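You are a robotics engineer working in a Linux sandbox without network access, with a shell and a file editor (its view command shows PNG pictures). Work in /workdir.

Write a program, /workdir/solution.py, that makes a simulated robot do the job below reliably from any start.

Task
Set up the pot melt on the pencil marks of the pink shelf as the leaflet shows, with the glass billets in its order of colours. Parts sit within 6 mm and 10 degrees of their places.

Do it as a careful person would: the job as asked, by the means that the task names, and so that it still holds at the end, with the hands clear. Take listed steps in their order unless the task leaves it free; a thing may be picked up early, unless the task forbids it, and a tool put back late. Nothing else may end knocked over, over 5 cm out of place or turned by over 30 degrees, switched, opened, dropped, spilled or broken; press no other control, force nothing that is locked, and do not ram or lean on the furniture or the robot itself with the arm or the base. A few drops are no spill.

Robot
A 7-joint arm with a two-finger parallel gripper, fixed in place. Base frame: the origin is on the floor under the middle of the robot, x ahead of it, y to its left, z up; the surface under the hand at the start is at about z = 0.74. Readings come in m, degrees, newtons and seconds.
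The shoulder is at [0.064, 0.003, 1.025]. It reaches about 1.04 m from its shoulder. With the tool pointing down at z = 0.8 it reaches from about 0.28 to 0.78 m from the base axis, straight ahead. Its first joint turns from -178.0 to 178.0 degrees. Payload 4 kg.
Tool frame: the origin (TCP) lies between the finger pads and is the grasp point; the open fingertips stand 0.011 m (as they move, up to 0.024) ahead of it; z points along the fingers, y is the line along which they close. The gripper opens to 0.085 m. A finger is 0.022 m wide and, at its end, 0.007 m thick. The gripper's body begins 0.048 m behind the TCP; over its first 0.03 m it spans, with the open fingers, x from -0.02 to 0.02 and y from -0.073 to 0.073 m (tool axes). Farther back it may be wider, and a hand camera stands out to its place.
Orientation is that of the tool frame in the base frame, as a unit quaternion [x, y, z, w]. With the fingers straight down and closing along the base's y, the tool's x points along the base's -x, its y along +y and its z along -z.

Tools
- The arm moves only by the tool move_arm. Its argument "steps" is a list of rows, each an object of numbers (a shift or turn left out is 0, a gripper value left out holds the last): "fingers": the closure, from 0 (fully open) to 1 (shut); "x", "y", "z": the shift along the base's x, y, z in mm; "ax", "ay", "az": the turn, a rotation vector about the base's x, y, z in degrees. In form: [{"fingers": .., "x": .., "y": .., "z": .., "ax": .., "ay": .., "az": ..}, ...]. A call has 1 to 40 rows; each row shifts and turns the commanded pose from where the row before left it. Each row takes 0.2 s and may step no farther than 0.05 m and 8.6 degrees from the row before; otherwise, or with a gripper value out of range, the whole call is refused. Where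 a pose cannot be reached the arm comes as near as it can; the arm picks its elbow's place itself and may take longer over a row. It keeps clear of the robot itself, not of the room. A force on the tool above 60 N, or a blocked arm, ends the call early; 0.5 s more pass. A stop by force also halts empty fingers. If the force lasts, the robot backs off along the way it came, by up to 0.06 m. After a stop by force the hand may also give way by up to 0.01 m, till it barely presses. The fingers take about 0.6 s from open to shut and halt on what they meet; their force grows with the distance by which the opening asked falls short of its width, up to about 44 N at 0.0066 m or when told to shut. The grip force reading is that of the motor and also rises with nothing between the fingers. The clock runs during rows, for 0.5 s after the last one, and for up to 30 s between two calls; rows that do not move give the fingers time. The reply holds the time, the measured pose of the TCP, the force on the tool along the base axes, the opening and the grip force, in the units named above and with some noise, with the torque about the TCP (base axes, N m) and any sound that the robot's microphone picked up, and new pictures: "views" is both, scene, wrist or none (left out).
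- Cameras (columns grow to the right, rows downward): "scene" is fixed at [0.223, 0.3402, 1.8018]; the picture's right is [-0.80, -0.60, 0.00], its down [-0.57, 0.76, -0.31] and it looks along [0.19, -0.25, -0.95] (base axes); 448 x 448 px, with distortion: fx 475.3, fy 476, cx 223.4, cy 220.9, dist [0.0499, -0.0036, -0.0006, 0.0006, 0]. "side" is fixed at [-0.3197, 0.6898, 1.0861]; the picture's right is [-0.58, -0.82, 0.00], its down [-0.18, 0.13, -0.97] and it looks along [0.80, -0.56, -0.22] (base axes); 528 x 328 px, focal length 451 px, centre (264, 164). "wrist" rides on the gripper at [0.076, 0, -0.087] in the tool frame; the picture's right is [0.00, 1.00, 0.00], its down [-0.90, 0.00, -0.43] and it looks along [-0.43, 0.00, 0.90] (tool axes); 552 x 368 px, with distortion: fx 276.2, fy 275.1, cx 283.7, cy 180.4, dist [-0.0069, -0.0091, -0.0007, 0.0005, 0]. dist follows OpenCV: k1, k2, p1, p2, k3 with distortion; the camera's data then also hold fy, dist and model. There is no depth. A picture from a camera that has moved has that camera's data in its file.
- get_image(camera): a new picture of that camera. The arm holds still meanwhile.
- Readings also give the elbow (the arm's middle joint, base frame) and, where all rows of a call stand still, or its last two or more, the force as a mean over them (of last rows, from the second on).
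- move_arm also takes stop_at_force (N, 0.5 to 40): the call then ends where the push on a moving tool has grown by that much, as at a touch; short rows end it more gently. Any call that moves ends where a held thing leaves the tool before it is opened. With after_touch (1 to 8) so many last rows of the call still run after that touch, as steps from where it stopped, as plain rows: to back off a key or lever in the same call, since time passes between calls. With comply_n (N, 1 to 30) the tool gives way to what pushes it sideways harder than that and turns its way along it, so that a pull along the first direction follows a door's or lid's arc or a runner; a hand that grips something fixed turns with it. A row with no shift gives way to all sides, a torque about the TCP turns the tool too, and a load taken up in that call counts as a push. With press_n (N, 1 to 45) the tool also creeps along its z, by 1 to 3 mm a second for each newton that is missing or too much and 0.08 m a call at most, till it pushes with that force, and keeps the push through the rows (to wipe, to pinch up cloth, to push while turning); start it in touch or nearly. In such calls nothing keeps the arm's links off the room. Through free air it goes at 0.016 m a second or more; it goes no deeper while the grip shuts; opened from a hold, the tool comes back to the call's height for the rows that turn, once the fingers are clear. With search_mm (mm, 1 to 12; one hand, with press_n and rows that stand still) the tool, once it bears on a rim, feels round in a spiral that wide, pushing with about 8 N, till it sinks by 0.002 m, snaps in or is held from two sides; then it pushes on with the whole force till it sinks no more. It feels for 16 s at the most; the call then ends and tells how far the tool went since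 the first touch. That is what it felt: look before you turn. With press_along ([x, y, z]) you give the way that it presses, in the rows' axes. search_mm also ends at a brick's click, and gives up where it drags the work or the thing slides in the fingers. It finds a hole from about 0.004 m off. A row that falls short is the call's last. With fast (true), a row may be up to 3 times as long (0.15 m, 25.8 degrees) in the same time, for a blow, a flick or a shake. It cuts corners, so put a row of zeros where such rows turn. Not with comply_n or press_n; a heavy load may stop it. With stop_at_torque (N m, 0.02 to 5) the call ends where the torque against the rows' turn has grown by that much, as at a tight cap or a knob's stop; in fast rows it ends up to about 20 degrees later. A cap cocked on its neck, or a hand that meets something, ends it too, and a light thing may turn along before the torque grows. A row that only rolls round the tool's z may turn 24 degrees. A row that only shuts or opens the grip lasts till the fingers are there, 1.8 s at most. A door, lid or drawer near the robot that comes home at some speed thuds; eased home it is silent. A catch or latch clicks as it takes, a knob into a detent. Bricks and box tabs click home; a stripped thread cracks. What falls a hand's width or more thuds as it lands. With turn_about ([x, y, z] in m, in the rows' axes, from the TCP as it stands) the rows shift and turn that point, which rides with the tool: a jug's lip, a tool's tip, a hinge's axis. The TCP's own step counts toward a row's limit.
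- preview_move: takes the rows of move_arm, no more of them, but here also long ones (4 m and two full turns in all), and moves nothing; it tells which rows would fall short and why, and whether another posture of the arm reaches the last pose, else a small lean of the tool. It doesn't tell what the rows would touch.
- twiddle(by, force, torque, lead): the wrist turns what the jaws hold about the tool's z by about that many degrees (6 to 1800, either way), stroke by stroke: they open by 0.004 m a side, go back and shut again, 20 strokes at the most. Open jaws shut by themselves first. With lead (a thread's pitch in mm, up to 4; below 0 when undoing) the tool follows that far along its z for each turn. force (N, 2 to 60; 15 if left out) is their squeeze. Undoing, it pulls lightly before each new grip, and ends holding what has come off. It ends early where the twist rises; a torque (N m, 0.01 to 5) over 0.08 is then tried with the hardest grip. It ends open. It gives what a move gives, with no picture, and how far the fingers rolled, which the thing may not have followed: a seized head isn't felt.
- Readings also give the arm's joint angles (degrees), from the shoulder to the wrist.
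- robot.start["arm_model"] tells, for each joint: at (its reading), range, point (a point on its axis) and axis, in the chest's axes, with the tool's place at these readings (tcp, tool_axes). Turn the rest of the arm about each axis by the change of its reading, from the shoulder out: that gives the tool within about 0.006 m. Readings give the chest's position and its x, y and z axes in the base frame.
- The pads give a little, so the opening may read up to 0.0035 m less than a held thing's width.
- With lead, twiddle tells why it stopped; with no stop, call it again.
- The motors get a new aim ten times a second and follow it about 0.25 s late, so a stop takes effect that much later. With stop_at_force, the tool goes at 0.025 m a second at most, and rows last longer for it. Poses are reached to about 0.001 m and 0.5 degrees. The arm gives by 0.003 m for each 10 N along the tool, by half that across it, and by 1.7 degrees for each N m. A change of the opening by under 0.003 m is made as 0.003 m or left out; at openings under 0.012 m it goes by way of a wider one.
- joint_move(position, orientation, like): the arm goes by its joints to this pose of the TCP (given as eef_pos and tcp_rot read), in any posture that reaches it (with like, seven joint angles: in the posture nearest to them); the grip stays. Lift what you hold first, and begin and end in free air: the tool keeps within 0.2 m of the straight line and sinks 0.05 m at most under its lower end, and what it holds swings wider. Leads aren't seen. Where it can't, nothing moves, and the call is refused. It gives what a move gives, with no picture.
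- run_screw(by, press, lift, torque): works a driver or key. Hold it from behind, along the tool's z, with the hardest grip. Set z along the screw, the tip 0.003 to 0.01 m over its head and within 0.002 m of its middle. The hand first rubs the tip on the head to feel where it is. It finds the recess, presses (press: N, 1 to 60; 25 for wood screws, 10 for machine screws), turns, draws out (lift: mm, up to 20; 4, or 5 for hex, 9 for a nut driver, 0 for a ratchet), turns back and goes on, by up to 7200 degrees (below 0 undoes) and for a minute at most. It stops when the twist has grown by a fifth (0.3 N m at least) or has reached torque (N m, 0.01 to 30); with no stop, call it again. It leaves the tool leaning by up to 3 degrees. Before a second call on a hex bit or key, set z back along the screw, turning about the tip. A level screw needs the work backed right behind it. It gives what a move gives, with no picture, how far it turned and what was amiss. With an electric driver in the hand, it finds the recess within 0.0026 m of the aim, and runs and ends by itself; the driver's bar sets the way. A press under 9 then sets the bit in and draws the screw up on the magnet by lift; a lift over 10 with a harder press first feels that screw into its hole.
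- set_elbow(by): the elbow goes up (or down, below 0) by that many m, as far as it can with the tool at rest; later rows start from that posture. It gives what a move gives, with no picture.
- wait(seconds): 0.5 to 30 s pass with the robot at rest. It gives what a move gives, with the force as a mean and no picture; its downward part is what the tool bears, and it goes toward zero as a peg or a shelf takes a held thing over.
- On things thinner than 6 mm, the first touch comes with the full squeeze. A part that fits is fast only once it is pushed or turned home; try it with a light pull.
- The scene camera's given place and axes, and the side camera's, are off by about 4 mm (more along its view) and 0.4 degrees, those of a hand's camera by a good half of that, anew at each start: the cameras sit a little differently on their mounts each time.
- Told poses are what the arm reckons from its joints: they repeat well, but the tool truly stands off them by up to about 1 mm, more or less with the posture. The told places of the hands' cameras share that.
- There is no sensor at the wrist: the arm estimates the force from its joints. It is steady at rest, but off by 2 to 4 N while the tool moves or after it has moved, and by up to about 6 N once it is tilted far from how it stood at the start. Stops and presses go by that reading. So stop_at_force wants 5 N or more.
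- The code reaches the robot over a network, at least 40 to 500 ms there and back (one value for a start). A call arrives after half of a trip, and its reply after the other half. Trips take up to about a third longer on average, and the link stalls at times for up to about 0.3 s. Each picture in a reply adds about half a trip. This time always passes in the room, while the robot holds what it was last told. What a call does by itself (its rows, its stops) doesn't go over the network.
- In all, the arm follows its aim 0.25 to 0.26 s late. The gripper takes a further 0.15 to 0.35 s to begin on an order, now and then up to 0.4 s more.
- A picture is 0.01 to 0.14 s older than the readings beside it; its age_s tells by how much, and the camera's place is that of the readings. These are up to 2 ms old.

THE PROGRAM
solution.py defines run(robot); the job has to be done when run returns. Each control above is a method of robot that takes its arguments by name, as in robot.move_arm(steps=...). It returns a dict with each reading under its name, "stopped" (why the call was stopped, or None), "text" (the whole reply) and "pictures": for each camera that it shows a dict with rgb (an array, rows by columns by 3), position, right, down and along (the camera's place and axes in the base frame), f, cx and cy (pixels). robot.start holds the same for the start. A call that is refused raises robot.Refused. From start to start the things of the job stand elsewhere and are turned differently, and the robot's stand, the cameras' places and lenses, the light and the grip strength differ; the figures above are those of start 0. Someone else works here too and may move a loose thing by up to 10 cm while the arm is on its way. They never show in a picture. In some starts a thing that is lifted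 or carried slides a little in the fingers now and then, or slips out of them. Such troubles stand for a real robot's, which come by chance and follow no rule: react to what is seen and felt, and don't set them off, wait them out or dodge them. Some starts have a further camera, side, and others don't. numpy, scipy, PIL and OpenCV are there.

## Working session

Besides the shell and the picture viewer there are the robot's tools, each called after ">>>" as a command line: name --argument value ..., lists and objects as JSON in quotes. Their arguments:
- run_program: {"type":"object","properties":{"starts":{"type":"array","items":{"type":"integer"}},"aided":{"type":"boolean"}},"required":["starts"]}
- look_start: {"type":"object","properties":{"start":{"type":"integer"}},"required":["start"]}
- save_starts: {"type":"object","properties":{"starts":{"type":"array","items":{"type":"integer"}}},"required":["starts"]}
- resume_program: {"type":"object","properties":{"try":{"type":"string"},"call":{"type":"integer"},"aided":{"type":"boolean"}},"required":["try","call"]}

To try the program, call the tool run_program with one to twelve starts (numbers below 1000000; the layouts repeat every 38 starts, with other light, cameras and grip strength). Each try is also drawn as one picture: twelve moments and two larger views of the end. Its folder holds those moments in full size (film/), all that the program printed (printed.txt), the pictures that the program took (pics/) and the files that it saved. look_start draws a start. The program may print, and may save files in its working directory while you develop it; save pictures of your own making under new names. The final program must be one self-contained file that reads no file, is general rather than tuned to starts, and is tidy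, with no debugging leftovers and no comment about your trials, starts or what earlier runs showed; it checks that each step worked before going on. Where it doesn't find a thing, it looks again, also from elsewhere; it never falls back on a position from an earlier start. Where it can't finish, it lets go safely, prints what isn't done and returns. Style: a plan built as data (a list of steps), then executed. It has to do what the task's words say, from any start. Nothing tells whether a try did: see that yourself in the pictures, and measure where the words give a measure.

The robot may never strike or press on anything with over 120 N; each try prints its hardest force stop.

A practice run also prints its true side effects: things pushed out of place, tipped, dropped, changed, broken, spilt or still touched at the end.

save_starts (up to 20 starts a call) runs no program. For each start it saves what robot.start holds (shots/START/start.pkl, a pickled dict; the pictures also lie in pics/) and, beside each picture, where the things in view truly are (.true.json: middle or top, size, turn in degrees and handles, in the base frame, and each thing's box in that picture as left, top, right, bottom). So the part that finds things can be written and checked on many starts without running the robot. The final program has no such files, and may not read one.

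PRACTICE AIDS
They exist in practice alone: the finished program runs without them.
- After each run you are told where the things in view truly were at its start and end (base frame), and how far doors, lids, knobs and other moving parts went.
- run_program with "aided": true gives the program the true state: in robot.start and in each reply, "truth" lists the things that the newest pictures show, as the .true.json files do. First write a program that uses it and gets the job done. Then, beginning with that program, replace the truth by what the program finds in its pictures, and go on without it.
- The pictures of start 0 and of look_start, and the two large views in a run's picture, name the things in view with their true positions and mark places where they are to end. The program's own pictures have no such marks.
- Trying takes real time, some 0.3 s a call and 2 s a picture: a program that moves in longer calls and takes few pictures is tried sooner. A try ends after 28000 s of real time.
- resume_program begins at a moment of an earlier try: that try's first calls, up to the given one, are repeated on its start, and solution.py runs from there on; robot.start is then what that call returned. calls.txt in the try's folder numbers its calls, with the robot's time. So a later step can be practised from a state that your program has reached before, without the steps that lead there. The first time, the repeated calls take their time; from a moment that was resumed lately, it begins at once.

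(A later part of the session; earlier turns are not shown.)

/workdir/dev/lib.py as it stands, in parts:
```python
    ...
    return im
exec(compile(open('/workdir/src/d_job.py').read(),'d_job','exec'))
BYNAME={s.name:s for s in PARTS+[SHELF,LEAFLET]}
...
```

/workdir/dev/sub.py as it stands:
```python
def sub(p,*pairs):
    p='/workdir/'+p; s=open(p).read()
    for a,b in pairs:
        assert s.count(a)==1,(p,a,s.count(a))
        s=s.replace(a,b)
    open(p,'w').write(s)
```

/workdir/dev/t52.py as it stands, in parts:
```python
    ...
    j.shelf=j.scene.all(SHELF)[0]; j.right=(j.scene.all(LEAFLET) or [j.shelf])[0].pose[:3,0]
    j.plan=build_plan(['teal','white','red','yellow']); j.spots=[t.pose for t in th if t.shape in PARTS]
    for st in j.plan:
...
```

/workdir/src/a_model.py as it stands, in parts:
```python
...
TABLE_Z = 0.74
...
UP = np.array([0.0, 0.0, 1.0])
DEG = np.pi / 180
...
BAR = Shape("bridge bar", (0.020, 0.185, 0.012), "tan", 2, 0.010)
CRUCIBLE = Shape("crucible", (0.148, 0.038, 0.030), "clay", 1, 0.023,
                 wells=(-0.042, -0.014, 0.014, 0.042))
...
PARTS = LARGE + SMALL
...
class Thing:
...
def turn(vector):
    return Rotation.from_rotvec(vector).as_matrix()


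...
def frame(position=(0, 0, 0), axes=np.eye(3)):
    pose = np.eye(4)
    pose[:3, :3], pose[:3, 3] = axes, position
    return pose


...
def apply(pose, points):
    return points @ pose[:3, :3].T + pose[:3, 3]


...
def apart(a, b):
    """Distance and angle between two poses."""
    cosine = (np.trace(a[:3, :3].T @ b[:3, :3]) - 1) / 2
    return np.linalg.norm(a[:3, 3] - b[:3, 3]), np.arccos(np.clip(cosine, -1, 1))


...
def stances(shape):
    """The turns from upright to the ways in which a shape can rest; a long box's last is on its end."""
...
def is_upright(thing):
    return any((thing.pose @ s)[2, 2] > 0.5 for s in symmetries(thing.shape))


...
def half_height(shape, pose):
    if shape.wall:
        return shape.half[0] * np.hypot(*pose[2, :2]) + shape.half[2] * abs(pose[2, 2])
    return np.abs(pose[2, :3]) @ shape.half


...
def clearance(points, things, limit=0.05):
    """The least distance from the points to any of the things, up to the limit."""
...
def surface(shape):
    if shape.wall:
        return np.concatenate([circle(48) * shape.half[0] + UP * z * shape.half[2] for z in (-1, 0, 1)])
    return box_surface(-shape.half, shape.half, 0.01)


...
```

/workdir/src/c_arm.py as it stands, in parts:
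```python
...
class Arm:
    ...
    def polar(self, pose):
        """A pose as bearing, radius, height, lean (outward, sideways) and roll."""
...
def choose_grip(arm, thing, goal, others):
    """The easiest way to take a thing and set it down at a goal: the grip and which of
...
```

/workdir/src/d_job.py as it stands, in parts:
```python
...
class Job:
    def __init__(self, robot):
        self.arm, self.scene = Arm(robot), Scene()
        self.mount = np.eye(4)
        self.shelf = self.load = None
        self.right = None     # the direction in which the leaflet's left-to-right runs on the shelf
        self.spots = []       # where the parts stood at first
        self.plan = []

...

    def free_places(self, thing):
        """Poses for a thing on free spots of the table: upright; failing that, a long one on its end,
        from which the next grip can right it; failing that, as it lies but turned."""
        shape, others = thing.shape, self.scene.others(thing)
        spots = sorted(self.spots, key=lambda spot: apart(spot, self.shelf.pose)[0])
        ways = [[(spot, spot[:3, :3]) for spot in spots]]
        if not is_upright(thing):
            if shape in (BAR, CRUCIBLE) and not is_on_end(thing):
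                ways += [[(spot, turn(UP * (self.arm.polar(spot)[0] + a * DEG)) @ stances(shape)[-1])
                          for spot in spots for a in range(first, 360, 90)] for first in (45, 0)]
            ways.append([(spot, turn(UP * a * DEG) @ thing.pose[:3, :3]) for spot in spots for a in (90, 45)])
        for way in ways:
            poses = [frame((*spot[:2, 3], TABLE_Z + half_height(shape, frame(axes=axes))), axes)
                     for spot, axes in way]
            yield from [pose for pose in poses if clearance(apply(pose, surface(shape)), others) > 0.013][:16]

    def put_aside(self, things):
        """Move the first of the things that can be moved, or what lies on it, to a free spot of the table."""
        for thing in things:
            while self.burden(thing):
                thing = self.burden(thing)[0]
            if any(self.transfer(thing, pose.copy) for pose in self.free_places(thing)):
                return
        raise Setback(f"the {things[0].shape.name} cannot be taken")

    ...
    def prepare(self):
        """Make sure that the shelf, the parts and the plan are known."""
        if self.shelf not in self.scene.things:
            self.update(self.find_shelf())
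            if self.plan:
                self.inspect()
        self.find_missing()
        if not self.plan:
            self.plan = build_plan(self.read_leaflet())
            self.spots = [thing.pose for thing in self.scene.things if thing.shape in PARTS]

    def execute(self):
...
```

```bash
cd /workdir; cat src/a_model.py; cat src/b_scene.py
```

```text
"""Set up a pot melt on the pencil marks of the pink shelf, as its leaflet shows.

The parts are found by fitting their known shapes to pictures from the wrist camera.
The job is a list of steps (build_plan); Job.execute works through it, and looks at
each part again after it has been set down. Lengths are in m, angles in radians.
"""
import contextlib
import itertools
from dataclasses import dataclass
from functools import lru_cache, partial

import cv2
import numpy as np
from scipy.optimize import linear_sum_assignment
from scipy.spatial.transform import Rotation

TABLE_Z = 0.74
STAND_RADIUS, WORK_RADIUS = 0.2, 1.1
BODY_AXIS = np.array([-0.05, 0.0])   # the robot's body lies within STAND_RADIUS of this
UP = np.array([0.0, 0.0, 1.0])
DEG = np.pi / 180


class Setback(Exception):
    """An action did not work out; the job looks again and retries."""


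# ---------------------------------------------------------------- the parts and the plan

@dataclass(frozen=True)
class Shape:
    name: str
    size: tuple
    colour: str
    count: int = 1
    grip_depth: float = 0.0   # how far below its top the fingertips go
    wall: float = 0.0         # wall thickness of a ring; 0 for a box
    wells: tuple = ()         # places of the square wells along its x

    @property
    def half(self):
        return np.array(self.size) / 2


WELL_WIDTH, WELL_DEPTH = 0.021, 0.023
MARK_RADIUS, MARK_WIDTH = 0.066, 0.029
MARKS = [(x, y) for y in (-0.078, 0.078) for x in (-0.060, 0.060)]
LEAFLET_LEAN = 30 * DEG
PLAN_VIEW, PLAN_SCALE = (0.101, -0.115, 0.005), 0.3   # the leaflet's picture "from above"
INK_TINTS = {"teal": (-0.85, 0.0), "white": (0.0, 0.0), "red": (0.9, 0.0), "yellow": (0.2, 0.9)}

SHELF = Shape("shelf", (0.230, 0.230, 0.014), "pink")
LEAFLET = Shape("leaflet", (0.421, 0.321, 0.010), "white")
RING = Shape("steel ring", (0.130, 0.130, 0.025), "steel", 1, 0.020, wall=0.003)
LINER = Shape("fibre liner", (0.122, 0.122, 0.038), "white", 1, 0.0105, wall=0.004)
PROP = Shape("prop", (0.025, 0.025, 0.050), "tan", 4, 0.028)
BAR = Shape("bridge bar", (0.020, 0.185, 0.012), "tan", 2, 0.010)
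CRUCIBLE = Shape("crucible", (0.148, 0.038, 0.030), "clay", 1, 0.023,
                 wells=(-0.042, -0.014, 0.014, 0.042))
BILLETS = {colour: Shape(colour + " billet", (0.018, 0.018, 0.048), colour, 1, 0.019)
           for colour in INK_TINTS}
LARGE, SMALL = [CRUCIBLE, BAR, LINER, RING], [PROP, *BILLETS.values()]
PARTS = LARGE + SMALL


@dataclass(eq=False)
class Thing:
    shape: Shape
    pose: np.ndarray


@dataclass(eq=False)
class Step:
    label: str
    shape: Shape
    place: tuple              # middle of its underside, from the middle of the shelf's top
    socket: "Step" = None     # the step whose part it goes into
    part: Thing = None        # the thing that has been set there

    def is_open(self):
        return not self.socket or bool(self.socket.part)


def build_plan(colours):
    """The leaflet's steps; colours are the billets' from left to right."""
    ring = Step("ring on the circle", RING, (0, 0, 0))
    plan = [ring, Step("liner in the ring", LINER, (0, 0, 0), ring)]
    plan += [Step(f"prop on square {n}", PROP, (x, y, 0)) for n, (x, y) in enumerate(MARKS, 1)]
    level = PROP.size[2]
    plan += [Step(f"bar {n} on its props", BAR, (x, 0, level))
             for n, (x, _) in enumerate(MARKS[:2], 1)]
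    level += BAR.size[2]
    crucible = Step("crucible across the bars", CRUCIBLE, (0, 0, level))
    level += CRUCIBLE.size[2] - WELL_DEPTH
    wells = list(zip(colours, CRUCIBLE.wells))
    return plan + [crucible] + [
        Step(f"{colour} billet in its well", BILLETS[colour], (x, 0, level), crucible)
        for colour, x in reversed(wells)]


# ---------------------------------------------------------------- geometry

def turn(vector):
    return Rotation.from_rotvec(vector).as_matrix()


def turn_vector(matrix):
    return Rotation.from_matrix(matrix[:3, :3]).as_rotvec()


def frame(position=(0, 0, 0), axes=np.eye(3)):
    pose = np.eye(4)
    pose[:3, :3], pose[:3, 3] = axes, position
    return pose


TURN_OVER = frame(axes=np.diag([1.0, -1.0, -1.0]))


def moved(pose, shift):
    return frame(pose[:3, 3] + shift, pose[:3, :3])


def apply(pose, points):
    return points @ pose[:3, :3].T + pose[:3, 3]


def local(pose, points):
    return (points - pose[:3, 3]) @ pose[:3, :3]


def unit(vectors):
    return vectors / np.maximum(np.linalg.norm(vectors, axis=-1, keepdims=True), 1e-12)


def apart(a, b):
    """Distance and angle between two poses."""
    cosine = (np.trace(a[:3, :3].T @ b[:3, :3]) - 1) / 2
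    return np.linalg.norm(a[:3, 3] - b[:3, 3]), np.arccos(np.clip(cosine, -1, 1))


@lru_cache(None)
def symmetries(shape):
    """The turns that leave a shape looking the same."""
    if shape.wall:
        return [frame(axes=turn(UP * a * DEG)) @ flip for a in range(0, 360, 10) for flip in (frame(), TURN_OVER)]
    turns = np.rint(Rotation.create_group("O").as_matrix())
    return [frame(axes=r) for r in turns
            if np.allclose(np.abs(r) @ shape.half, shape.half) and (r[2, 2] > 0 or not shape.wells)]


def misfit(shape, pose, goal):
    """Distance and angle between two poses of a shape, but for its symmetries."""
    return min((apart(pose @ s, goal) for s in symmetries(shape)), key=lambda m: m[1])


@lru_cache(None)
def stances(shape):
    """The turns from upright to the ways in which a shape can rest; a long box's last is on its end."""
    if shape in SMALL:
        return [np.eye(3), turn((np.pi / 2, 0, 0))]
    if shape in (BAR, CRUCIBLE):
        along_y = turn(UP * np.pi / 2 * (shape.size[0] > shape.size[1]))
        return [np.eye(3), turn((0, np.pi / 2, 0)) @ along_y, turn((np.pi / 2, 0, 0)) @ along_y]
    return [np.eye(3)]


def is_upright(thing):
    return any((thing.pose @ s)[2, 2] > 0.5 for s in symmetries(thing.shape))


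def is_on_end(thing):
    return not thing.shape.wall and abs(thing.pose[2, np.argmax(thing.shape.size)]) > 0.7


def half_height(shape, pose):
    if shape.wall:
        return shape.half[0] * np.hypot(*pose[2, :2]) + shape.half[2] * abs(pose[2, 2])
    return np.abs(pose[2, :3]) @ shape.half


def box_distance(excess):
    return np.linalg.norm(np.maximum(excess, 0), axis=-1) + np.minimum(excess.max(axis=-1), 0)


def distance(thing, points):
    """Signed distance of points from a thing's surface."""
    shape, p = thing.shape, local(thing.pose, points)
    if shape is LEAFLET:   # with the stand behind the board
        return box_distance(np.abs(p + (0, 0, 0.1)) - shape.half - (0, 0, 0.1))
    if shape.wall:
        radial = np.abs(np.hypot(p[..., 0], p[..., 1]) - shape.half[0] + shape.wall / 2)
        return box_distance(np.stack([radial - shape.wall / 2, np.abs(p[..., 2]) - shape.half[2]], -1))
    result = box_distance(np.abs(p) - shape.half)
    for x in shape.wells:
        well = np.abs(p - (x, 0, shape.half[2])) - (WELL_WIDTH / 2, WELL_WIDTH / 2, WELL_DEPTH)
        result = np.maximum(result, -box_distance(well))
    return result


def clearance(points, things, limit=0.05):
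    """The least distance from the points to any of the things, up to the limit."""
    low, high = points.min(axis=0), points.max(axis=0)
    for thing in things:
        centre = thing.pose[:3, 3]
        extent = np.abs(thing.pose[:3, :3]) @ thing.shape.half + limit
        if thing.shape is LEAFLET:
            extent = extent + (0.15, 0.15, 0)
        if np.all(centre + extent > low) and np.all(centre - extent < high):
            near = points[np.all(np.abs(points - centre) < extent, axis=1)]
            if len(near):
                limit = min(limit, distance(thing, near).min())
                if limit <= 0:
                    break
    return limit


def box_surface(low, high, spacing):
    ticks = [np.linspace(a, b, int(np.ceil((b - a) / spacing)) + 1) for a, b in zip(low, high)]
    points = np.stack(np.meshgrid(*ticks), -1).reshape(-1, 3)
    return points[np.any(np.isclose(points, low) | np.isclose(points, high), axis=1)]


def circle(count):
    angles = np.arange(count) * 2 * np.pi / count
    return np.stack([np.cos(angles), np.sin(angles), np.zeros(count)], -1)


@lru_cache(None)
def surface(shape):
    if shape.wall:
        return np.concatenate([circle(48) * shape.half[0] + UP * z * shape.half[2] for z in (-1, 0, 1)])
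    return box_surface(-shape.half, shape.half, 0.01)


# ---------------------------------------------------------------- the hand

FULL_GAP = 0.085
PAD_HALF_WIDTH = 0.011


def tip_reach(gap):
    """How far the fingertips stand ahead of the TCP; they swing on links."""
    return np.sqrt(0.0567 ** 2 - (gap / 2 - 0.0052) ** 2) - 0.0326


def finger_boxes(gap):
    """Pads, finger backs and links as boxes (low, high corner) in the tool frame."""
    y, z = gap / 2, tip_reach(gap)
    one = [((-PAD_HALF_WIDTH, y, z - 0.038), (PAD_HALF_WIDTH, y + 0.007, z)),
           ((-0.009, y + 0.007, z - 0.040), (0.009, y + 0.0135, z - 0.005)),
           ((-0.014, y + 0.001, z - 0.058), (0.014, y + 0.022, z - 0.038)),
           ((-0.012, y + 0.020, z - 0.062), (0.012, y + 0.036, z - 0.042)),
           ((-0.020, min(y, 0.012), -0.048), (0.020, max(y + 0.030, 0.056), z - 0.056))]
    return one + [((lo[0], -hi[1], lo[2]), (hi[0], -lo[1], hi[2])) for lo, hi in one]


def link_corners(gap):
    """Corners round the outer link of the finger on the tool's +y side."""
    y, z = gap / 2, tip_reach(gap)
    return np.array([(x, *yz) for x in (-0.014, 0.014) for yz in (
        (y + 0.020, z - 0.041), (y + 0.034, z - 0.042), (0.072, -0.068), (0.060, -0.080), (0.030, -0.060))])


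HAND_BOXES = [((-0.020, -0.073, -0.100), (0.020, 0.073, -0.048)),    # body with the knuckles
              ((-0.054, -0.020, -0.124), (-0.020, 0.020, -0.084)),   # plug
              ((0.040, -0.046, -0.165), (0.100, 0.046, -0.084)),     # camera
              ((-0.044, -0.044, -0.355), (0.044, 0.044, -0.100))]    # wrist


@lru_cache(None)
def hand_points(gap):
    return np.concatenate([box_surface(lo, hi, 0.007) for lo, hi in finger_boxes(gap)]
                          + [box_surface(lo, hi, 0.02) for lo, hi in HAND_BOXES])




def read_colours(view, leaflet):
    """The billets' colours from left to right in the leaflet's picture from above, or None."""
    paper = [(-1.3 * PLAN_SCALE * SHELF.half[0], 0, 0)]
    spots = np.array([(x * PLAN_SCALE, 0, 0) for x in CRUCIBLE.wells] + paper) + PLAN_VIEW
    pixels = view.project(apply(leaflet.pose, spots))
    seen = view.lookup(tints(view), pixels)
    errors = np.linalg.norm((seen[:-1] - seen[-1])[:, None] - list(INK_TINTS.values()), axis=2)
    wells, inks = linear_sum_assignment(errors)
    return [list(INK_TINTS)[ink] for ink in inks] if errors[wells, inks].max() < 0.4 else None


class Scene:
    """The things on the table, kept up to date from the pictures."""

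    def __init__(self):
        self.things = []
        self.lost = []        # the things that have gone missing, as they were last seen
        self.table = None     # its tint

    def all(self, shape):
        return [thing for thing in self.things if thing.shape is shape]

    def others(self, thing):
        return [other for other in self.things if other is not thing]

    def missing(self):
        return [shape for shape in (SHELF, LEAFLET, *PARTS) if len(self.all(shape)) < shape.count]

    def add(self, thing):
        self.things.append(thing)
        self.lost = [lost for lost in self.lost if lost.shape in self.missing()]

    def lose(self, thing):
        self.things.remove(thing)
        self.lost.append(thing)

    def track(self, views, thing, share=0.5):
        """Refit a thing of which the views should show that share; it is lost if they do not bear it out."""
        others = self.others(thing)
        views = [view for view in views if match(view, thing, others, 2).share > share]
        if views:
            pose, support = fit_resting(views, thing, others)
            if support < 0.5:
                self.lose(thing)
            else:
                thing.pose = pose

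    def in_hand(self, view, thing, hold):
        """The pose of a held thing in the tool frame; it may have slid along the fingers, and swung."""
        shape, others = thing.shape, self.others(thing)
        swings = (0,) if shape.wall else (0, 9, -9, 18, -18, 27, -27)
        slips = list(itertools.product(swings, np.arange(0, shape.grip_depth, 0.003)))
        guesses = [view.tool @ frame(hold[:3, 3] + (0, 0, slide), turn((0, swing * DEG, 0)) @ hold[:3, :3])
                   for swing, slide in slips]
        odds = np.array([-0.28 if swing else -0.1 if slide else 0.0 for swing, slide in slips])
        if not shape.wall:
            odds += overlaps(view, shape, guesses, others, self.table)
        pinch = view.tool @ frame((0, 0, tip_reach(view.gap) - shape.grip_depth / 2))
        pose, support = best_fit([view], shape, guesses, odds, others, HELD_RING if shape.wall else HELD_BOX, pinch)
        return np.linalg.inv(view.tool) @ pose if support > 0.4 else hold

    def confirm(self, views, thing):
        """Lose the shelf or the leaflet if the views no longer show it where it was."""
        pose, size = thing.pose, thing.shape.half[0]
        self.track(views, thing, 0.4)
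        off, angle = apart(pose, thing.pose)
        thing.pose = pose
        if views and all(off + angle * size > size / 35 + 2 / view.scale(pose[:3, 3]) for view in views):
            self.lose(thing)

    def in_the_open(self, view, thing):
        """Whether most of a thing lies in a part of the picture that nothing else accounts for."""
        pixels = view.project(apply(thing.pose, surface(thing.shape)))
        taken = covered(view, self.things) | (reach_of(view.hand > 0) < 9)
        share = np.mean(view.inside(pixels) & ~view.lookup(taken, pixels))
        return share > (0.2 if thing.shape is LEAFLET else 0.7)

    def discover(self, views, groups=([SHELF], [LEAFLET], LARGE, SMALL)):
        """Search the views for what is missing, the large things first."""
        for group in groups:
            shapes = [shape for shape in group if shape in self.missing()]
            for view in views if shapes else ():
                view.masks = colour_masks(view, self.table)
            for value, thing in search(views, shapes, self.things) if shapes else ():
                points = apply(thing.pose, surface(thing.shape))
                if value > 0.15 and thing.shape in self.missing() and clearance(points, self.things) > -0.005 \
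                        and all(apart(thing.pose, t.pose)[0] > 0.012 for t in self.things if t.shape is not SHELF) \
                        and any(self.in_the_open(view, thing) for view in views):
                    self.add(thing)
            if SHELF in self.missing():
                break
```

```bash
cd /workdir; cat src/b_find.py; cat dev/tail.py; cat build.sh; cat dev/summ.sh; cat dev/judge.py
```

```text
# ---------------------------------------------------------------- finding things by their colours

def tints(view):
    """How reddish and how yellowish each pixel is."""
    log = np.log(cv2.GaussianBlur(view.image, (0, 0), 0.8) + 4)
    return log[..., :2] - log[..., 1:]


def table_tint(views):
    """The tint of the slate-grey table, which is the bluest of the large surfaces."""
    values = np.vstack([tints(view)[view.hand == 0] for view in views])
    warmth = values.sum(axis=1)
    return np.median(values[warmth < np.percentile(warmth, 35)], axis=0)


def colour_masks(view, table):
    red, yellow = np.moveaxis(tints(view) - table, -1, 0)
    level = np.log(view.image.mean(axis=2) + 4)
    lit = level > np.median(level[view.hand == 0]) - 0.9
    return {"table": (red + yellow < 0.055) & (red > -0.1),
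            "teal": red < -0.2,
            "red": (red > 0.35) & (yellow < 0.38 * red),
            "clay": (red > 0.3) & (yellow > 0.38 * red) & (yellow < 1.3 * red),
            "yellow": (yellow > 0.55) & (yellow > 2.5 * red),
            "tan": (red > 0.06) & (yellow > np.maximum(0.17, 1.15 * red)) & (yellow < 0.48),
            "pink": (red > 0.09) & (red < 0.25) & (yellow < red),
            "white": (red > -0.01) & (red < 0.09) & (red + yellow > 0.055) & (yellow < 0.17) & lit,
            "rim": cv2.morphologyEx(level, cv2.MORPH_TOPHAT, np.ones((9, 9), np.uint8)) > 0.08}


def reach_of(mask):
    """For each pixel, how far it lies outside the mask."""
    return cv2.distanceTransform((~mask).astype(np.uint8), cv2.DIST_L2, 3)


@lru_cache(None)
def pieces(shape):
    """Convex pieces that make up a shape; of the shelf only the sides, as things may be on its top."""
    corners = box_surface(-shape.half, shape.half, 1.0)
    if shape is SHELF:
        return [corners[corners[:, axis] * side > 0] for axis in (0, 1) for side in (1, -1)]
    if shape is LEAFLET:   # with its foot
        foot = np.array([(x, -0.06, -0.17) for x in (-0.21, 0.21)])
        return [np.vstack([box_surface(-shape.half, shape.half, 0.05), foot])]
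    if shape.wall:
        wall = np.stack([circle(24) * (shape.half[0] - inward) + UP * z * shape.half[2]
                         for inward in (0, shape.wall) for z in (1, -1)], 1)
        return [np.vstack([wall[k - 1], wall[k]]) for k in range(len(wall))]
    return [corners]


def covered(view, things):
    """The pixels that the hand or one of the things takes up."""
    mask = np.zeros_like(view.hand)
    for thing in things:
        for piece in pieces(thing.shape):
            points = apply(thing.pose, piece)
            ahead = points[local(view.pose, points)[:, 2] > 0.02]
            if len(ahead):
                view.paint(mask, ahead)
    return (reach_of(mask > 0) < 3) | (view.hand > 0)


def overlaps(view, shape, poses, others, table):
    """For each pose, how well a box in front of the other things would cover a patch of its colour."""
    mask = colour_masks(view, table)[shape.colour]
    alike = covered(view, [thing for thing in others if thing.shape.colour == shape.colour])
    votes = np.where(mask, ~alike, -1 * (view.hand == 0))
    areas = [np.zeros_like(view.hand) for _ in poses]
    for area, pose in zip(areas, poses):
        view.paint(area, apply(pose, pieces(shape)[0]))
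    return np.array([votes[area > 0].sum() for area in areas]) / max(areas[0].sum(), 1)


@lru_cache(None)
def attitudes(shape):
    """For each stance of a box, the headings to try."""
    result = []
    for stance in stances(shape):
        a, b, _ = np.abs(stance) @ shape.size
        headings = range(0, 180, 6) if max(a, b) > 0.1 else range(0, 90 if np.isclose(a, b) else 180, 15)
        result.append([turn(UP * heading * DEG) @ stance for heading in headings])
    return result


@lru_cache(None)
def edge_points(shape):
    """Five points on each edge of a box."""
    return box_edges(np.ones(3), 0.39, 0.1)[:, :3] * shape.half


class Evidence:
    """The pixels of a shape's colour in a view that the hand and the known things do not account for."""

    def __init__(self, view, shape, known):
        self.view, self.shape, self.known = view, shape, known
        self.mask = view.masks["rim" if shape.wall else shape.colour] & ~known
        self.depth = reach_of(~self.mask)
        self.shortfall = np.maximum(reach_of(self.mask | known) - 1, 0)
        ground = view.masks["table"] | view.masks["pink"] | known
        self.surplus = self.depth if shape.wall else np.maximum(np.maximum(self.depth - 3, reach_of(ground) - 8), 0)

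    def misses(self, axes, centres, slack):
        """For each centre, how far the shape's inside is off its colour and its outline off the
        patch's border: two arrays of 0 to 1, with NaN for points out of sight."""
        view, shape, middle = self.view, self.shape, centres.mean(axis=0)
        if shape.wall:
            rim, radius = circle(40), shape.half[0] - shape.wall / 2
            inner, *outer = (rim * (radius + d) + UP * shape.half[2] for d in (0, -0.007, 0.007))
            outer = np.vstack(outer)
        else:
            edges, eye, core = edge_points(shape), (view.eye - middle) @ axes, shape.half - 2e-4
            outer = edges[~crosses_box(eye, 2 * edges - eye, -core, core)]
            inner = np.vstack([outer, 0.7 * outer[::2]])
        for points, excess in ((inner, self.shortfall), (outer, self.surplus)):
            pixels = view.project(centres[:, None] + points @ axes.T)
            miss = np.minimum(view.lookup(excess, pixels) / (1.5 + slack * view.scale(middle)), 1)
            yield np.where(view.lookup(self.known, pixels) | ~view.inside(pixels), np.nan, miss)

    def fill(self, pose):
        """1 if what is in sight of the shape at this pose is just a patch of its colour."""
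        return 1 - sum(np.nansum(miss) / max(np.isfinite(miss).sum(), 1)
                       for miss in self.misses(pose[:3, :3], pose[None, :3, 3], 0.0))

    def best(self, turns, centres, slack):
        scores = np.array([1 - sum(np.nan_to_num(miss, nan=0.3).mean(axis=1)
                                   for miss in self.misses(axes, centres, slack)) for axes in turns])
        i, j = np.unravel_index(scores.argmax(), scores.shape)
        return scores[i, j], frame(centres[j], turns[i])

    def guesses(self, shelf):
        """Things of the shape that would account for a patch of the colour."""
        shape, grid = self.shape, np.array([(x, y, 0) for x in (0, -1, 1) for y in (0, -1, 1)])
        length = min(max(shape.size), 0.04 if shape.wall else 0.2)
        places = self.ring_places if shape.wall else self.board_places if shape is LEAFLET else self.box_places
        for turns, centres in places(shelf):
            score, pose = self.best(turns, centres, length / 12) if len(centres) else (0, None)
            if score < 0.25:
                continue
            for size in () if shape is LEAFLET else (1, 1, 0.5, 0.5, 0.25, 0.25, 0.12):
                turns = [turn(UP * a * size * DEG) @ pose[:3, :3] for a in ((0,) if shape.wall else (0, -4, 4))]
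                heading = turn(UP * np.arctan2(pose[1, 0], pose[0, 0]))
                steps = (grid * size * (0.0025 if shape.wall else shape.half / 8)) @ heading.T
                score, pose = self.best(turns, pose[:3, 3] + steps, size * length / 16)
            if score > 0.35:
                yield Thing(shape, pose)
                if shape is SHELF:   # its marks, unlike its outline, do not repeat at a quarter turn
                    yield Thing(shape, pose @ frame(axes=turn(UP * np.pi / 2)))

    def resting(self, pixels, height, shelf):
        """The points seen at the pixels that are so high above the table or the shelf."""
        points = self.view.on_level(pixels, TABLE_Z + height)
        if shelf:
            raised = self.view.on_level(pixels, TABLE_Z + SHELF.size[2] + height)
            on_shelf = np.abs(local(shelf.pose, raised)[:, :2]).max(axis=1) < SHELF.half[0]
            points[on_shelf] = raised[on_shelf]
        reach = np.hypot(points[:, 0], points[:, 1])
        return points[(reach > STAND_RADIUS) & (reach < WORK_RADIUS)]

    def ring_places(self, shelf):
        """The middles of the circles that most of the pixels lie on."""
        shape, pixels, cell = self.shape, np.argwhere(self.mask)[:, ::-1], 0.005
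        rim = self.view.on_level(pixels[::1 + len(pixels) // 6000], TABLE_Z + shape.size[2])
        middles = (rim[:, None, :2] + circle(72)[:, :2] * (shape.half[0] - shape.wall / 2)).reshape(-1, 2)
        ticks = np.arange(-WORK_RADIUS, WORK_RADIUS, cell)
        votes = np.histogram2d(*middles.T, [ticks - cell / 2] * 2)[0]
        votes = cv2.GaussianBlur(votes, (0, 0), 0.7) - cv2.GaussianBlur(votes, (0, 0), 3)
        for _ in range(4):
            i, j = np.unravel_index(votes.argmax(), votes.shape)
            votes[max(i - 6, 0):i + 7, max(j - 6, 0):j + 7] = 0
            middle = self.view.project(np.array([[ticks[i], ticks[j], TABLE_Z + shape.size[2]]]))
            yield [np.eye(3)], self.resting(middle, shape.size[2], shelf) - UP * shape.half[2]

    def box_places(self, shelf):
        """For each patch of about the right width, places well inside it."""
        labels = cv2.connectedComponents((self.depth > 2).astype(np.uint8))[1]
        for label in np.flatnonzero(np.bincount(labels.ravel())[1:] > 20) + 1:
            pixels = np.argwhere(labels == label)[:, ::-1]
            width = sorted(self.shape.size)[1] * self.view.scale(self.view.on_level(pixels, TABLE_Z).mean(axis=0))
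            depth = self.view.lookup(self.depth, pixels) / width
            on_grid = np.all(pixels % max(int(width / 7), 2) == 0, axis=1)
            pixels = pixels[on_grid & (depth > min(0.6 * depth.max(), 0.4))]
            for turns in attitudes(self.shape) if 0.3 < depth.max() < 1.7 else ():
                height = half_height(self.shape, frame(axes=turns[0]))
                yield turns, self.resting(pixels[::1 + len(pixels) // 250], height, shelf)

    def board_places(self, _):
        """Each long side of a patch, taken as the leaflet's lower edge with one of its two corners."""
        def outlines(mask):
            return cv2.findContours(mask.astype(np.uint8), cv2.RETR_EXTERNAL, cv2.CHAIN_APPROX_NONE)[0]

        filled = cv2.drawContours(np.zeros_like(self.view.hand), outlines(self.mask), -1, 1, cv2.FILLED)
        for outline in outlines(reach_of(reach_of(filled == 0) > 4) <= 4):
            corners = self.view.on_level(cv2.approxPolyDP(outline, 3, True)[:, 0], TABLE_Z + 0.005)
            for a, b in zip(corners, np.roll(corners, -1, axis=0)):
                if 0.1 < np.linalg.norm(b - a) < 0.6 and np.cross(a - self.view.eye, a - b)[2] > 0:
                    along = unit(b - a)
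                    axes = np.stack([along, np.cross(UP, along), UP], 1) @ turn((np.pi / 2 - LEAFLET_LEAN, 0, 0))
                    for corner, side in ((a, 1), (b, -1)):
                        yield [axes], (corner + axes @ (LEAFLET.half * (side, 1, -1)))[None]


def merit(thing, evidence, others):
    """How well a thing bears out in all the views that should show it; above 0 is well."""
    total = 0.0
    for seen in evidence:
        found = match(seen.view, thing, others, 2)
        if found.share > 0.25:
            total += found.share * (found.support + seen.fill(thing.pose) - 1.4)
    return total


def search(views, shapes, things):
    """Further things of the shapes that the views may show, with their merits, best first."""
    shelf = next((t for t in things if t.shape is SHELF), None)
    known, found = [covered(view, things) for view in views], []
    for shape in shapes:
        evidence = [Evidence(view, shape, hidden) for view, hidden in zip(views, known)]
        spread = 4 * (FLAT + LEVEL if shape is SHELF else FLAT)   # the shelf is sought before the mount is known
        for seen in evidence:
            for thing in seen.guesses(shelf):
                thing.pose, _ = fit([seen.view], thing, things, spread, 4 if shape in PARTS else 8)
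                thing.pose, _ = fit_resting(views, thing, things)
                found.append((merit(thing, evidence, things), thing))
    return sorted(found, key=lambda entry: -entry[0])


# ================= dev harness (not part of the final program)
import pickle, sys, time, traceback
NAMES={'marked melt shelf':SHELF,'steel melt ring':RING,'fibre liner':LINER,'square shelf prop':PROP,'bridge bar':BAR,'four-well crucible':CRUCIBLE,'pot melt leaflet':LEAFLET,**{c+' glass billet':s for c,s in BILLETS.items()}}
_LOG=[]; _J=[None]; _T=[[]]
def _r(x,k=1000): return (np.asarray(x)*k).round(1).tolist()
_F=open('dev.txt','w')
def _p(*a): print(f"[{_J[0].arm.reading['time_s']:.0f}]",*a,file=_F,flush=True)
_print=print
def print(*a,**k):
    if 'file' in k: _print(*a,**k)
    else: _p(*a)
def _true(thing):
    c=[t for t in _T[0] if NAMES.get(t['name']) is thing.shape]
    if not c: return ''
    t=min(c,key=lambda t:np.linalg.norm(t['centre']-thing.pose[:3,3]))
    return f"err {_r(thing.pose[:3,3]-t['centre'])} tilt {t['tilt']}"
def _picture(self):
    r=self.robot.get_image(camera='wrist'); _T[0]=r.get('truth') or []; j=_J[0]
    _LOG.append(dict(tag=sys._getframe(2).f_code.co_name,camera='wrist',pic=r['pictures']['wrist'],truth=_T[0],tool=self.pose,gap=self.gap,t=self.reading['time_s'],mount=j.mount,table=j.scene.table,
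        things=[(t.shape.name,t.pose.copy()) for t in j.scene.things],held=j.load and (j.scene.things.index(j.load.thing) if j.load.thing in j.scene.things else None),hold=j.load and j.load.hold))
    return r['pictures']['wrist']
Arm.picture=_picture
def _wrap(cls,name,before=None,after=None):
    f=getattr(cls,name)
    def g(self,*a,**k):
        st=before(self,*a,**k) if before else None
        r=f(self,*a,**k)
        if after: after(self,st,r,*a,**k)
        return r
    setattr(cls,name,g)
_wrap(Scene,'lose',lambda s,t:_p('  LOST',t.shape.name,_r(t.pose[:3,3]),'pic',len(_LOG)-1,sys._getframe(2).f_code.co_name,_true(t)))
_wrap(Scene,'discover',lambda s,*a:len(s.things),lambda s,n,r,*a:len(s.things)>n and _p('  found',[(t.shape.name,_true(t) or _r(t.pose[:3,3])) for t in s.things[n:]][:14 if n>5 else 0] or len(s.things)-n,'missing',[x.name for x in s.missing()][:4],'pic',len(_LOG)-1))
_wrap(Job,'pick',lambda j,t,g:_p('pick',t.shape.name,'cost',round(g.cost,1),'gap',round(g.gap,3),'lean',np.round(j.arm.polar(g.tool)[3:]/DEG).tolist(),'pic',len(_LOG)),lambda j,s,r,t,g:_p('   gripped',j.arm.gap,_true(Thing(t.shape,j.load.origin))))
_wrap(Scene,'in_hand',None,lambda s,st,h,v,t,hold:_p('   inhand',_r((h-hold)[:3,3]),_r(turn_vector(h@np.linalg.inv(hold)),1/DEG),_true(Thing(t.shape,v.tool@h)),'pic',len(_LOG)-1))
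_wrap(Job,'set_down',None,lambda j,s,r,g,so=None:_p('   down',_r((j.arm.pose@j.load.hold-g())[:3,3]),j.arm.reading['contact_force'],j.arm.reading['stopped'] and 'stop'))
def _res(j,s,r,t,goal,so=None):
    if r:
        d,a=misfit(t.shape,t.pose,goal()); _p('   result',_r((t.pose-goal())[:3,3]),round(a/DEG,1),_true(t))
    else: _p('   no grip for',t.shape.name)
_wrap(Job,'transfer',None,_res)
_wrap(Job,'find_shelf',None,lambda j,s,r:_p('mount',_r(j.mount[:3,3]),_r(turn_vector(j.mount),1/DEG),_true(j.shelf)))
_wrap(Job,'read_leaflet',None,lambda j,s,r:_p(r))
_wrap(Job,'recover',lambda j:j.load and _p('   recover: gap',j.arm.gap,'tool',_r(j.arm.pose[:3,3]),'origin',_r(j.load.origin[:3,3])))
_wrap(Job,'inspect',lambda j:_p('inspect pic',len(_LOG)))
def run(robot):
    job=_J[0]=Job(robot); t0=time.process_time()
    try: r=job.execute(); print('RESULT undone',r); _print('RESULT undone',r)
    except Exception: traceback.print_exc(file=_F); _print('CRASH')
    finally:
        pickle.dump(_LOG,open('log.pkl','wb')); print('cpu',round(time.process_time()-t0),'pics',len(_LOG))
#!/bin/bash
cd /workdir
python - "$@" <<'PY'
import sys
parts=[open(f'src/{f}.py').read().strip('\n') for f in ('a_model','b_fit','b_find','b_scene','c_arm','d_job')]+[open(f).read().strip('\n') for f in sys.argv[1:]]
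open('solution.py','w').write('\n\n\n'.join(parts)+'\n')
PY
python -m py_compile solution.py && rm -rf __pycache__; wc -l solution.py
#!/bin/bash
for d in /workdir/runs/$1*; do echo "== $(basename $d)"; grep -E 'Setback|LOST|found \[|no grip|recover|Error|RESULT|cpu' $d/dev.txt | cut -c1-190; done
"""judge from the last aided picture truth in log.pkl (or pasted lists)"""
from lib import *
def judge(items):
    g=lambda n:[t for t in items if t[0]==n]
    sh=g('marked melt shelf')[0]; R=turn(UP*sh[2]*DEG)
    loc=lambda t:(np.array(t[1])-sh[1])@R*1000
    worst=(0,''); wa=(0,'')
    def chk(t,places,z,sym,base=0):
        nonlocal worst,wa
        p=loc(t); d=min(np.hypot(p[0]-x,p[1]-y) for x,y in places); d=np.hypot(d,p[2]-z)
        worst=max(worst,(d,t[0]))
        if sym: a=abs((t[2]-sh[2]-base+sym/2)%sym-sym/2); wa=max(wa,(a,t[0]))
    for t in g('steel melt ring'): chk(t,[(0,0)],19.5,0)
    for t in g('fibre liner'): chk(t,[(0,0)],26,0)
    for t in g('square shelf prop'): chk(t,np.array(MARKS)*1000,32,90)
    for t in g('bridge bar'): chk(t,[(60,0),(-60,0)],63,180)
    for t in g('four-well crucible'): chk(t,[(0,0)],84,180)
    s=np.sign(loc(g('yellow glass billet')[0])[0]) if g('yellow glass billet') else 1
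    for c,x in zip(('teal','white','red','yellow'),(-42,-14,14,42)):
        for t in g(c+' glass billet'): chk(t,[(s*x,0)],100,90)
    return f"n={len([t for t in items if t[0] in NAMES])} worst {worst[0]:.1f} mm ({worst[1]}) {wa[0]:.0f} deg ({wa[1]})"
if __name__=='__main__':
    for run in sorted(glob.glob(f'/workdir/runs/{sys.argv[1]}*')):
        try:
            L=load(os.path.basename(run)); tr=max((e['truth'] for e in L[-2:]),key=len)
            print(run[-6:],judge([(t['name'],t['centre'],t['yaw']) for t in tr]))
        except Exception as x: print(run[-6:],'?',repr(x))
```

```bash
cd /workdir; cat > /tmp/ed.py <<'EOF'
import sys; sys.path.insert(0,'dev')
from sub import sub
s=open('src/d_job.py').read()
a=s.index("    def free_places(self, thing):"); b=s.index("    def put_aside(self, things):")
new='''    def free_places(self, thing):
        """Poses for a thing on free spots of the table: upright; failing that, a long one on its end,
        so that the next grip can right it; failing that, as it lies but turned."""
        shape, others = thing.shape, self.scene.others(thing)

        def free(attitudes_at):
            poses = [frame((*spot[:2, 3], TABLE_Z + half_height(shape, frame(axes=axes))), axes)
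                     for spot in self.spots for axes in attitudes_at(spot)]
            return [pose for pose in poses if clearance(apply(pose, surface(shape)), others) > 0.013]

        upright = free(lambda spot: [spot[:3, :3]])
        yield from upright
        if not is_upright(thing):
            headings = (0, 180, 90, 270, 45, 135, 225, 315) if shape in (BAR, CRUCIBLE) else ()
            for pose in free(lambda spot: [turn(UP * (self.arm.polar(spot)[0] + heading * DEG)) @ stances(shape)[-1]
                                           for heading in headings])[:32]:
                if any(choose_grip(self.arm, Thing(shape, pose), goal, others) for goal in upright):
                    yield pose
            yield from free(lambda spot: [turn(UP * a * DEG) @ thing.pose[:3, :3] for a in (90, 45)])[:8]

'''
open('src/d_job.py','w').write(s[:a]+new+s[b:])
sub('src/d_job.py',("""            self.spots = [thing.pose for thing in self.scene.things if thing.shape in PARTS]
""","""            self.spots = sorted((thing.pose for thing in self.scene.things if thing.shape in PARTS),
                                key=lambda spot: apart(spot, self.shelf.pose)[0])
"""),("""        self.spots = []       # where the parts stood at first
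""","""        self.spots = []       # where the parts stood at first, those near the shelf first
"""))
EOF
python /tmp/ed.py; sed -i 's/j.spots=\[t.pose for t in th if t.shape in PARTS\]/j.spots=sorted([t.pose for t in th if t.shape in PARTS],key=lambda p:apart(p,j.shelf.pose)[0])/' dev/t52.py; cat dev/lib.py | head -30; ./build.sh; cd dev; export OMP_NUM_THREADS=1 OPENBLAS_NUM_THREADS=1; (timeout 560 python t52.py 0 > /tmp/o0 2>&1 &  timeout 560 python t52.py 1 > /tmp/o1 2>&1; wait); cat /tmp/o0 /tmp/o1
```

```text
import sys,pickle,glob,time; sys.path.insert(0,'/workdir/dev')
import numpy as np
np.set_printoptions(precision=2,suppress=True,linewidth=170)
import os
for f in ('a_model','b_fit','b_find','b_scene','c_arm'):
    if os.path.exists(f'/workdir/src/{f}.py'): exec(compile(open(f'/workdir/src/{f}.py').read(),f,'exec'))
from mont import mont
NAMES={'marked melt shelf':SHELF,'steel melt ring':RING,'fibre liner':LINER,'square shelf prop':PROP,'bridge bar':BAR,'four-well crucible':CRUCIBLE,'pot melt leaflet':LEAFLET,**{c+' glass billet':s for c,s in BILLETS.items()}}
def true_things(truth):
    out=[]
    for t in truth:
        if t['name'] not in NAMES: continue
        s=NAMES[t['name']]; R=turn(UP*t['yaw']*DEG)
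        c=np.array(t['centre'])
        if s is LEAFLET:
            R=R@turn((np.pi/2-LEAFLET_LEAN,0,0)); c=c+R[:,2]*0.0145; c[2]=TABLE_Z+half_height(s,frame(axes=R))
        if s is RING and abs(c[2]-0.752)<0.0011: c[2]=0.7525
        if s is RING and abs(c[2]-0.766)<0.0011: c[2]=0.7665
        th=Thing(s,frame(c,R)); th.tilt=t['tilt']; out.append(th)
    return out
def load(run): return pickle.load(open(f'/workdir/runs/{run}/log.pkl','rb'))
RUNS=['007_start0']+sorted(os.path.basename(d) for d in glob.glob('/workdir/runs/008_*'))
def mount_of(L):
    views=[View(e['pic'],e['tool'],e['gap'],np.eye(4)) for e in L if e['tag'] in ('cal','survey2')]
    sh=[t for t in true_things([e for e in L if e['tag']=='cal'][0]['truth']) if t.shape is SHELF][0]
    m,sup=calibrate(views,sh); return m,sh,sup
def draw(view,things,held=None,scale=2,gamma=0.8,hand=True):
    im=(255*(np.clip(view.image[...,::-1],0,255)/255.)**gamma).astype(np.uint8)
    im=cv2.resize(im,None,fx=scale,fy=scale,interpolation=cv2.INTER_CUBIC)
    if hand:
1524 solution.py
0 crucible side r0.47 True cruc:end[-40,11]>[-50,0] cruc:up[-3,-50]>[9,39] 3
0 crucible over r0.46 True cruc:end[17,11]>[-5,-70] cruc:up[-3,50]>[9,39] 2
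0 bridge bar side r0.64 True brid:end[-7,-44]>[-45,0] brid:up[-4,-50]>[-27,29] brid:up[0,0]>[0,0] 2
0 prop side r0.55 True prop:up[-10,-44]>[2,45] 1
[(('bridge bar', 'side', 2), 7), (('bridge bar', 'side', 3), 12), (('crucible', 'over', 2), 16), (('crucible', 'over', 3), 3), (('crucible', 'side', 2), 16), (('crucible', 'side', 3), 3), (('prop', 'side', 1), 18), (('prop', 'side', 2), 1)]
1 crucible side r0.54 True cruc:end[30,34]>[31,33] cruc:up[31,-32]>[8,44] 5
1 crucible over r0.51 True cruc:end[-33,10]>[-1,-55] cruc:up[-1,50]>[-8,-39] 3
1 bridge bar side r0.64 True brid:end[29,-34]>[31,33] brid:up[35,-36]>[-39,8] brid:up[0,0]>[0,0] 5
1 prop side r0.55 True prop:up[18,36]>[2,50] 0
21 bridge bar side r0.84 False the bridge bar cannot be taken 9
35 bridge bar side r0.83 False the bridge bar cannot be taken 10
[(('bridge bar', 'side', 'FAIL'), 2), (('bridge bar', 'side', 2), 5), (('bridge bar', 'side', 3), 12), (('crucible', 'over', 2), 18), (('crucible', 'over', 3), 1), (('crucible', 'side', 2), 17), (('crucible', 'side', 3), 2), (('prop', 'side', 1), 17), (('prop', 'side', 2), 2)]
```

```bash
cd /workdir/dev; export OMP_NUM_THREADS=1 OPENBLAS_NUM_THREADS=1; (timeout 560 python t20.py 0 > /tmp/o0 2>&1 &  timeout 560 python t20.py 1 > /tmp/o1 2>&1; wait); cut -c1-170 /tmp/o0 /tmp/o1 | tail -50; cd ..; ./build.sh dev/tail.py; sed -n '215,232p' runs/016_start167/calls.txt | cut -c1-150; sed -n '92,100p' runs/016_start164/calls.txt | cut -c1-150
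```

```text
0 ['0', '0', '0', '1', '0', '0', '0', '0', '0', '0', '0', '1', '0'] 2
2 ['0', '0', '2', '0', '0', '0', '0', '1', '1', '0', '0', '0', '3'] 2
4 ['0', '0', '0', '0', '0', '0', '0', '1', '0', '0', '0', '0', '0'] 2
6 ['0', '0', '0', '0', '0', '0', '0', '0', '0', '0', '0', '0', '0'] 2
8 ['0', '0', '0', '1', '0', '0', '0', '0', '1', '0', '1', '0', '0'] 2
10 ['0', '0', '0', '0', '0', '1', '0', '0', '0', '0', '2', '0', '0'] 2
12 ['0', '0', '0', '0', '0', '0', '0', '0', '0', '1', '0', '0', '0'] 2
14 ['0', '0', '0', '0', '0', '0', '0', '0', '2s', '0', '0', '1', '0'] 2
16 ['0', '0', '0', '0', '0', '0', '1', '0', '0', '0', '0', '0', '0'] 2
18 ['0', '0', '1', '0', '0', '0', '0', '0', '0', '0', '0', '0', '0'] 2
20 ['0', '0', '0', '0', '2', '0', '0', '0', '0', '0', '1', '0', '0'] 2
22 ['0', '0', '0', '0', '0', '0', '0', '0', '0', '0', '0', '0', '0'] 2
24 ['0', '0', '0', '0', '0', '2', '0', '0', '0', '0', '0', '0', '1'] 2
26 ['0', '0', '1', '0', '0', '0', '0', '0', '0', '0', '0', '2', '1'] 1
28 ['0', '0', '0', '0', '0', '0', '0', '0', '0', '0', '0', '0', '0'] 2
30 ['0', '0', '0', '0', '0', '0', '0', '0', '0', '1', '0', '0', '0'] 2
32 ['0', '0', '0', '0', '0', '0', '0', '2', '0', '0', '0', '0', '0'] 2
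34 ['0', '0', '1', '0', '0', '0', '0', '0', '1', '0', '0', '0', '0'] 1
36 ['0', '0', '0', '0', '1', '0', '0', '2s', '0', '0', '0', '0', '0'] 2
1 ['0', '0', '0', '0', '2', '0', '0', '0', '0', '0', '0', '0', '0'] 2
3 ['0', '0', '0', '0', '1', '0', '2', '1', '0', '0', '0', '0', '0'] 2
5 ['0', '0', '0', '0', '0', '2', '2', '4s', '0', '0', '0', '0', '0'] 2
7 ['0', '0', '0', '0', '0', '0', '0', '0', '0', '0', '0', '0', '0'] 2
9 ['0', '0', '0', '0', '0', '0', '0', '0', '0', '0', '0', '0', '0'] 2
11 ['0', '0', '0', '0', '0', '0', '0', '1', '0', '0', '0', '0', '0'] 2
13 ['0', '0', '0', '0', '0', '0', '0', '0', '0', '0', '0', '0', '0'] 2
15 ['0', '0', '0/n', '0', '0', '0', '0', '0', '1', '0', '2', '0', '0'] 2
17 ['0', '0', '0', '0', '2', '2', '0', '1', '0', '0', '0', '0', '0'] 2
19 ['0', '0', '0', '0', '0', '1', '0', '1', '0', '0', '0', '0', '0'] 2
21 ['0', '0', '0', '0', '0', '0', '3', '2', '0', '0', '0', '0', '0'] 2
23 ['0', '0', '0', '0', '0', '0', '0', '0', '5s', '0', '0', '0', '0'] 2
25 ['0', '0', '1', '1', '0', '0', '0', '0', '0', '0', '0', '0', '0'] 1
27 ['0', '0', '0', '0', '0', '0', '0', '1', '0', '0', '0', '0', '0'] 2
29 ['0', '0', '0', '0', '0', '0', '0', '1', '2', '1', '0', '0', '0'] 2
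31 ['0', '0', '0', '0', '0', '0', '0', '0', '0', '0', '0', '0', '0'] 2
33 ['0', '0', '0', '0', '0', '0', '0', '0', '0', '0', '0', '0', '0'] 2
35 ['0', '0', '0', '0', '0', '1', '0', '2', '0', '0', '0', '0', '0'] 2
37 ['0', '0', '0', '0', '0', '0', '2', '0', '0', '0', '0', '0', '0'] 2
1576 solution.py
215 390.8 s move_arm
216 391.9 s move_arm
217 393.1 s move_arm
218 395.4 s move_arm
219 397.4 s move_arm
220 399.4 s move_arm
221 400.9 s move_arm
222 402.6 s move_arm
223 405.6 s move_arm
224 409.1 s joint_move
225 412.3 s move_arm
226 412.5 s get_image
227 417.4 s move_arm
228 417.7 s get_image
229 422.8 s move_arm
230 423.0 s get_image
231 426.9 s move_arm
232 427.2 s get_image
92 190.0 s move_arm
93 193.2 s joint_move
94 196.3 s move_arm
95 196.5 s get_image
96 201.3 s move_arm
97 201.6 s get_image
98 207.1 s move_arm
99 209.2 s move_arm
100 212.2 s move_arm
```

>>> resume_program --try "016_start167" --call 224 --aided true

```text
start 167: the program ran to its end; ended at 707 s after 108 calls; force stops 0; side effects: none; picture: runs/019_start167/film.png
truly, at the start (base frame, m): marked melt shelf middle [0.465, 0.279, 0.747], turned 142.0 degrees; steel melt ring middle [0.244, 0.46, 0.752], turned 117.0 degrees; fibre liner middle [0.595, 0.087, 0.759], turned 47.0 degrees; square shelf prop middle [0.268, 0.67, 0.765], turned 160.0 degrees; square shelf prop middle [0.158, 0.371, 0.765], turned 128.0 degrees; square shelf prop middle [0.742, 0.094, 0.765], turned -77.0 degrees; square shelf prop middle [0.681, 0.208, 0.765], turned 25.0 degrees; bridge bar middle [0.329, 0.541, 0.746], turned 44.0 degrees; bridge bar middle [0.413, 0.623, 0.746], turned 152.0 degrees; four-well crucible middle [0.746, 0.228, 0.755], turned -39.0 degrees;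 teal glass billet middle [0.652, 0.245, 0.764], turned -111.0 degrees; white glass billet middle [0.701, -0.001, 0.764], turned 152.0 degrees; red glass billet middle [0.899, 0.207, 0.764], turned -96.0 degrees; yellow glass billet middle [0.505, 0.034, 0.764], turned -129.0 degrees
truly, at the end (base frame, m): marked melt shelf middle [0.465, 0.279, 0.747], turned 142.0 degrees; steel melt ring middle [0.467, 0.279, 0.766], turned 100.0 degrees; fibre liner middle [0.467, 0.278, 0.773], turned -152.0 degrees; square shelf prop middle [0.467, 0.377, 0.779], turned 52.0 degrees; square shelf prop middle [0.37, 0.254, 0.779], turned 52.0 degrees; square shelf prop middle [0.561, 0.303, 0.779], turned -128.0 degrees; square shelf prop middle [0.465, 0.181, 0.779], turned -38.0 degrees; bridge bar middle [0.418, 0.316, 0.81], turned -38.0 degrees; bridge bar middle [0.513, 0.242, 0.81], turned 142.0 degrees; four-well crucible middle [0.724, 0.201, 0.759], turned -41.0 degrees; teal glass billet middle [0.651, 0.245, 0.764], turned -112.0 degrees; white glass billet middle [0.701, -0.001, 0.764], turned 152.0 degrees; red glass billet middle [0.899, 0.207, 0.764], turned -96.0 degrees; yellow glass billet middle [0.505, 0.034, 0.764], turned -129.0 degrees
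RESULT undone ['all steps']
```

>>> resume_program --try "016_start164" --call 97 --aided true

```text
start 164: the program ran to its end; ended at 483 s after 106 calls; force stops 0; side effects: none; picture: runs/020_start164/film.png
truly, at the start (base frame, m): marked melt shelf middle [0.411, 0.324, 0.747], turned -46.0 degrees; steel melt ring middle [0.144, 0.434, 0.752], turned -22.0 degrees; fibre liner middle [0.464, 0.058, 0.759], turned -58.0 degrees; square shelf prop middle [0.2, 0.3, 0.765], turned 29.0 degrees; square shelf prop middle [0.189, 0.616, 0.765], turned -139.0 degrees; square shelf prop middle [0.628, 0.067, 0.765], turned 147.0 degrees; square shelf prop middle [0.648, 0.273, 0.765], turned -61.0 degrees; bridge bar middle [0.154, 0.705, 0.746], turned -37.0 degrees; bridge bar middle [0.279, 0.542, 0.746], turned 6.0 degrees; four-well crucible middle [0.659, 0.148, 0.755], turned 152.0 degrees; teal glass billet middle [0.593, 0.241, 0.764], turned 173.0 degrees; white glass billet middle [0.504, 0.217, 0.764], turned -130.0 degrees; red glass billet middle [0.602, -0.06, 0.764], turned -21.0 degrees; yellow glass billet middle [0.751, 0.292, 0.764], turned 89.0 degrees; pot melt leaflet middle [0.625, 0.553, 0.873], turned -39.0 degrees
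truly, at the end (base frame, m): marked melt shelf middle [0.411, 0.324, 0.747], turned -46.0 degrees; steel melt ring middle [0.41, 0.324, 0.766], turned 92.0 degrees; fibre liner middle [0.409, 0.324, 0.773], turned -144.0 degrees; square shelf prop middle [0.17, 0.279, 0.752], turned 85.0 degrees; square shelf prop middle [0.189, 0.616, 0.765], turned -139.0 degrees; square shelf prop middle [0.628, 0.067, 0.765], turned 147.0 degrees; square shelf prop middle [0.648, 0.273, 0.765], turned -61.0 degrees; bridge bar middle [0.154, 0.705, 0.746], turned -37.0 degrees; bridge bar middle [0.279, 0.542, 0.746], turned 6.0 degrees; four-well crucible middle [0.659, 0.148, 0.755], turned 152.0 degrees; teal glass billet middle [0.593, 0.241, 0.764], turned 173.0 degrees; white glass billet middle [0.504, 0.217, 0.764], turned -130.0 degrees; red glass billet middle [0.602, -0.06, 0.764], turned -21.0 degrees; yellow glass billet middle [0.751, 0.292, 0.764], turned 89.0 degrees
RESULT undone ['all steps']
```

```bash
cd /workdir; cut -c1-220 runs/019_start167/dev.txt; cut -c1-220 runs/020_start164/dev.txt
```

```text
[469] Setback: the shelf is not in sight
[532] Setback: the shelf is not in sight
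[601] Setback: the shelf is not in sight
[705] Setback: the shelf is not in sight
[707] RESULT undone ['all steps']
[707] cpu 4 pics 44
[264] Setback: the shelf is not in sight
[328] Setback: the shelf is not in sight
[390] Setback: the shelf is not in sight
[480] Setback: the shelf is not in sight
[483] RESULT undone ['all steps']
[483] cpu 4 pics 44
```

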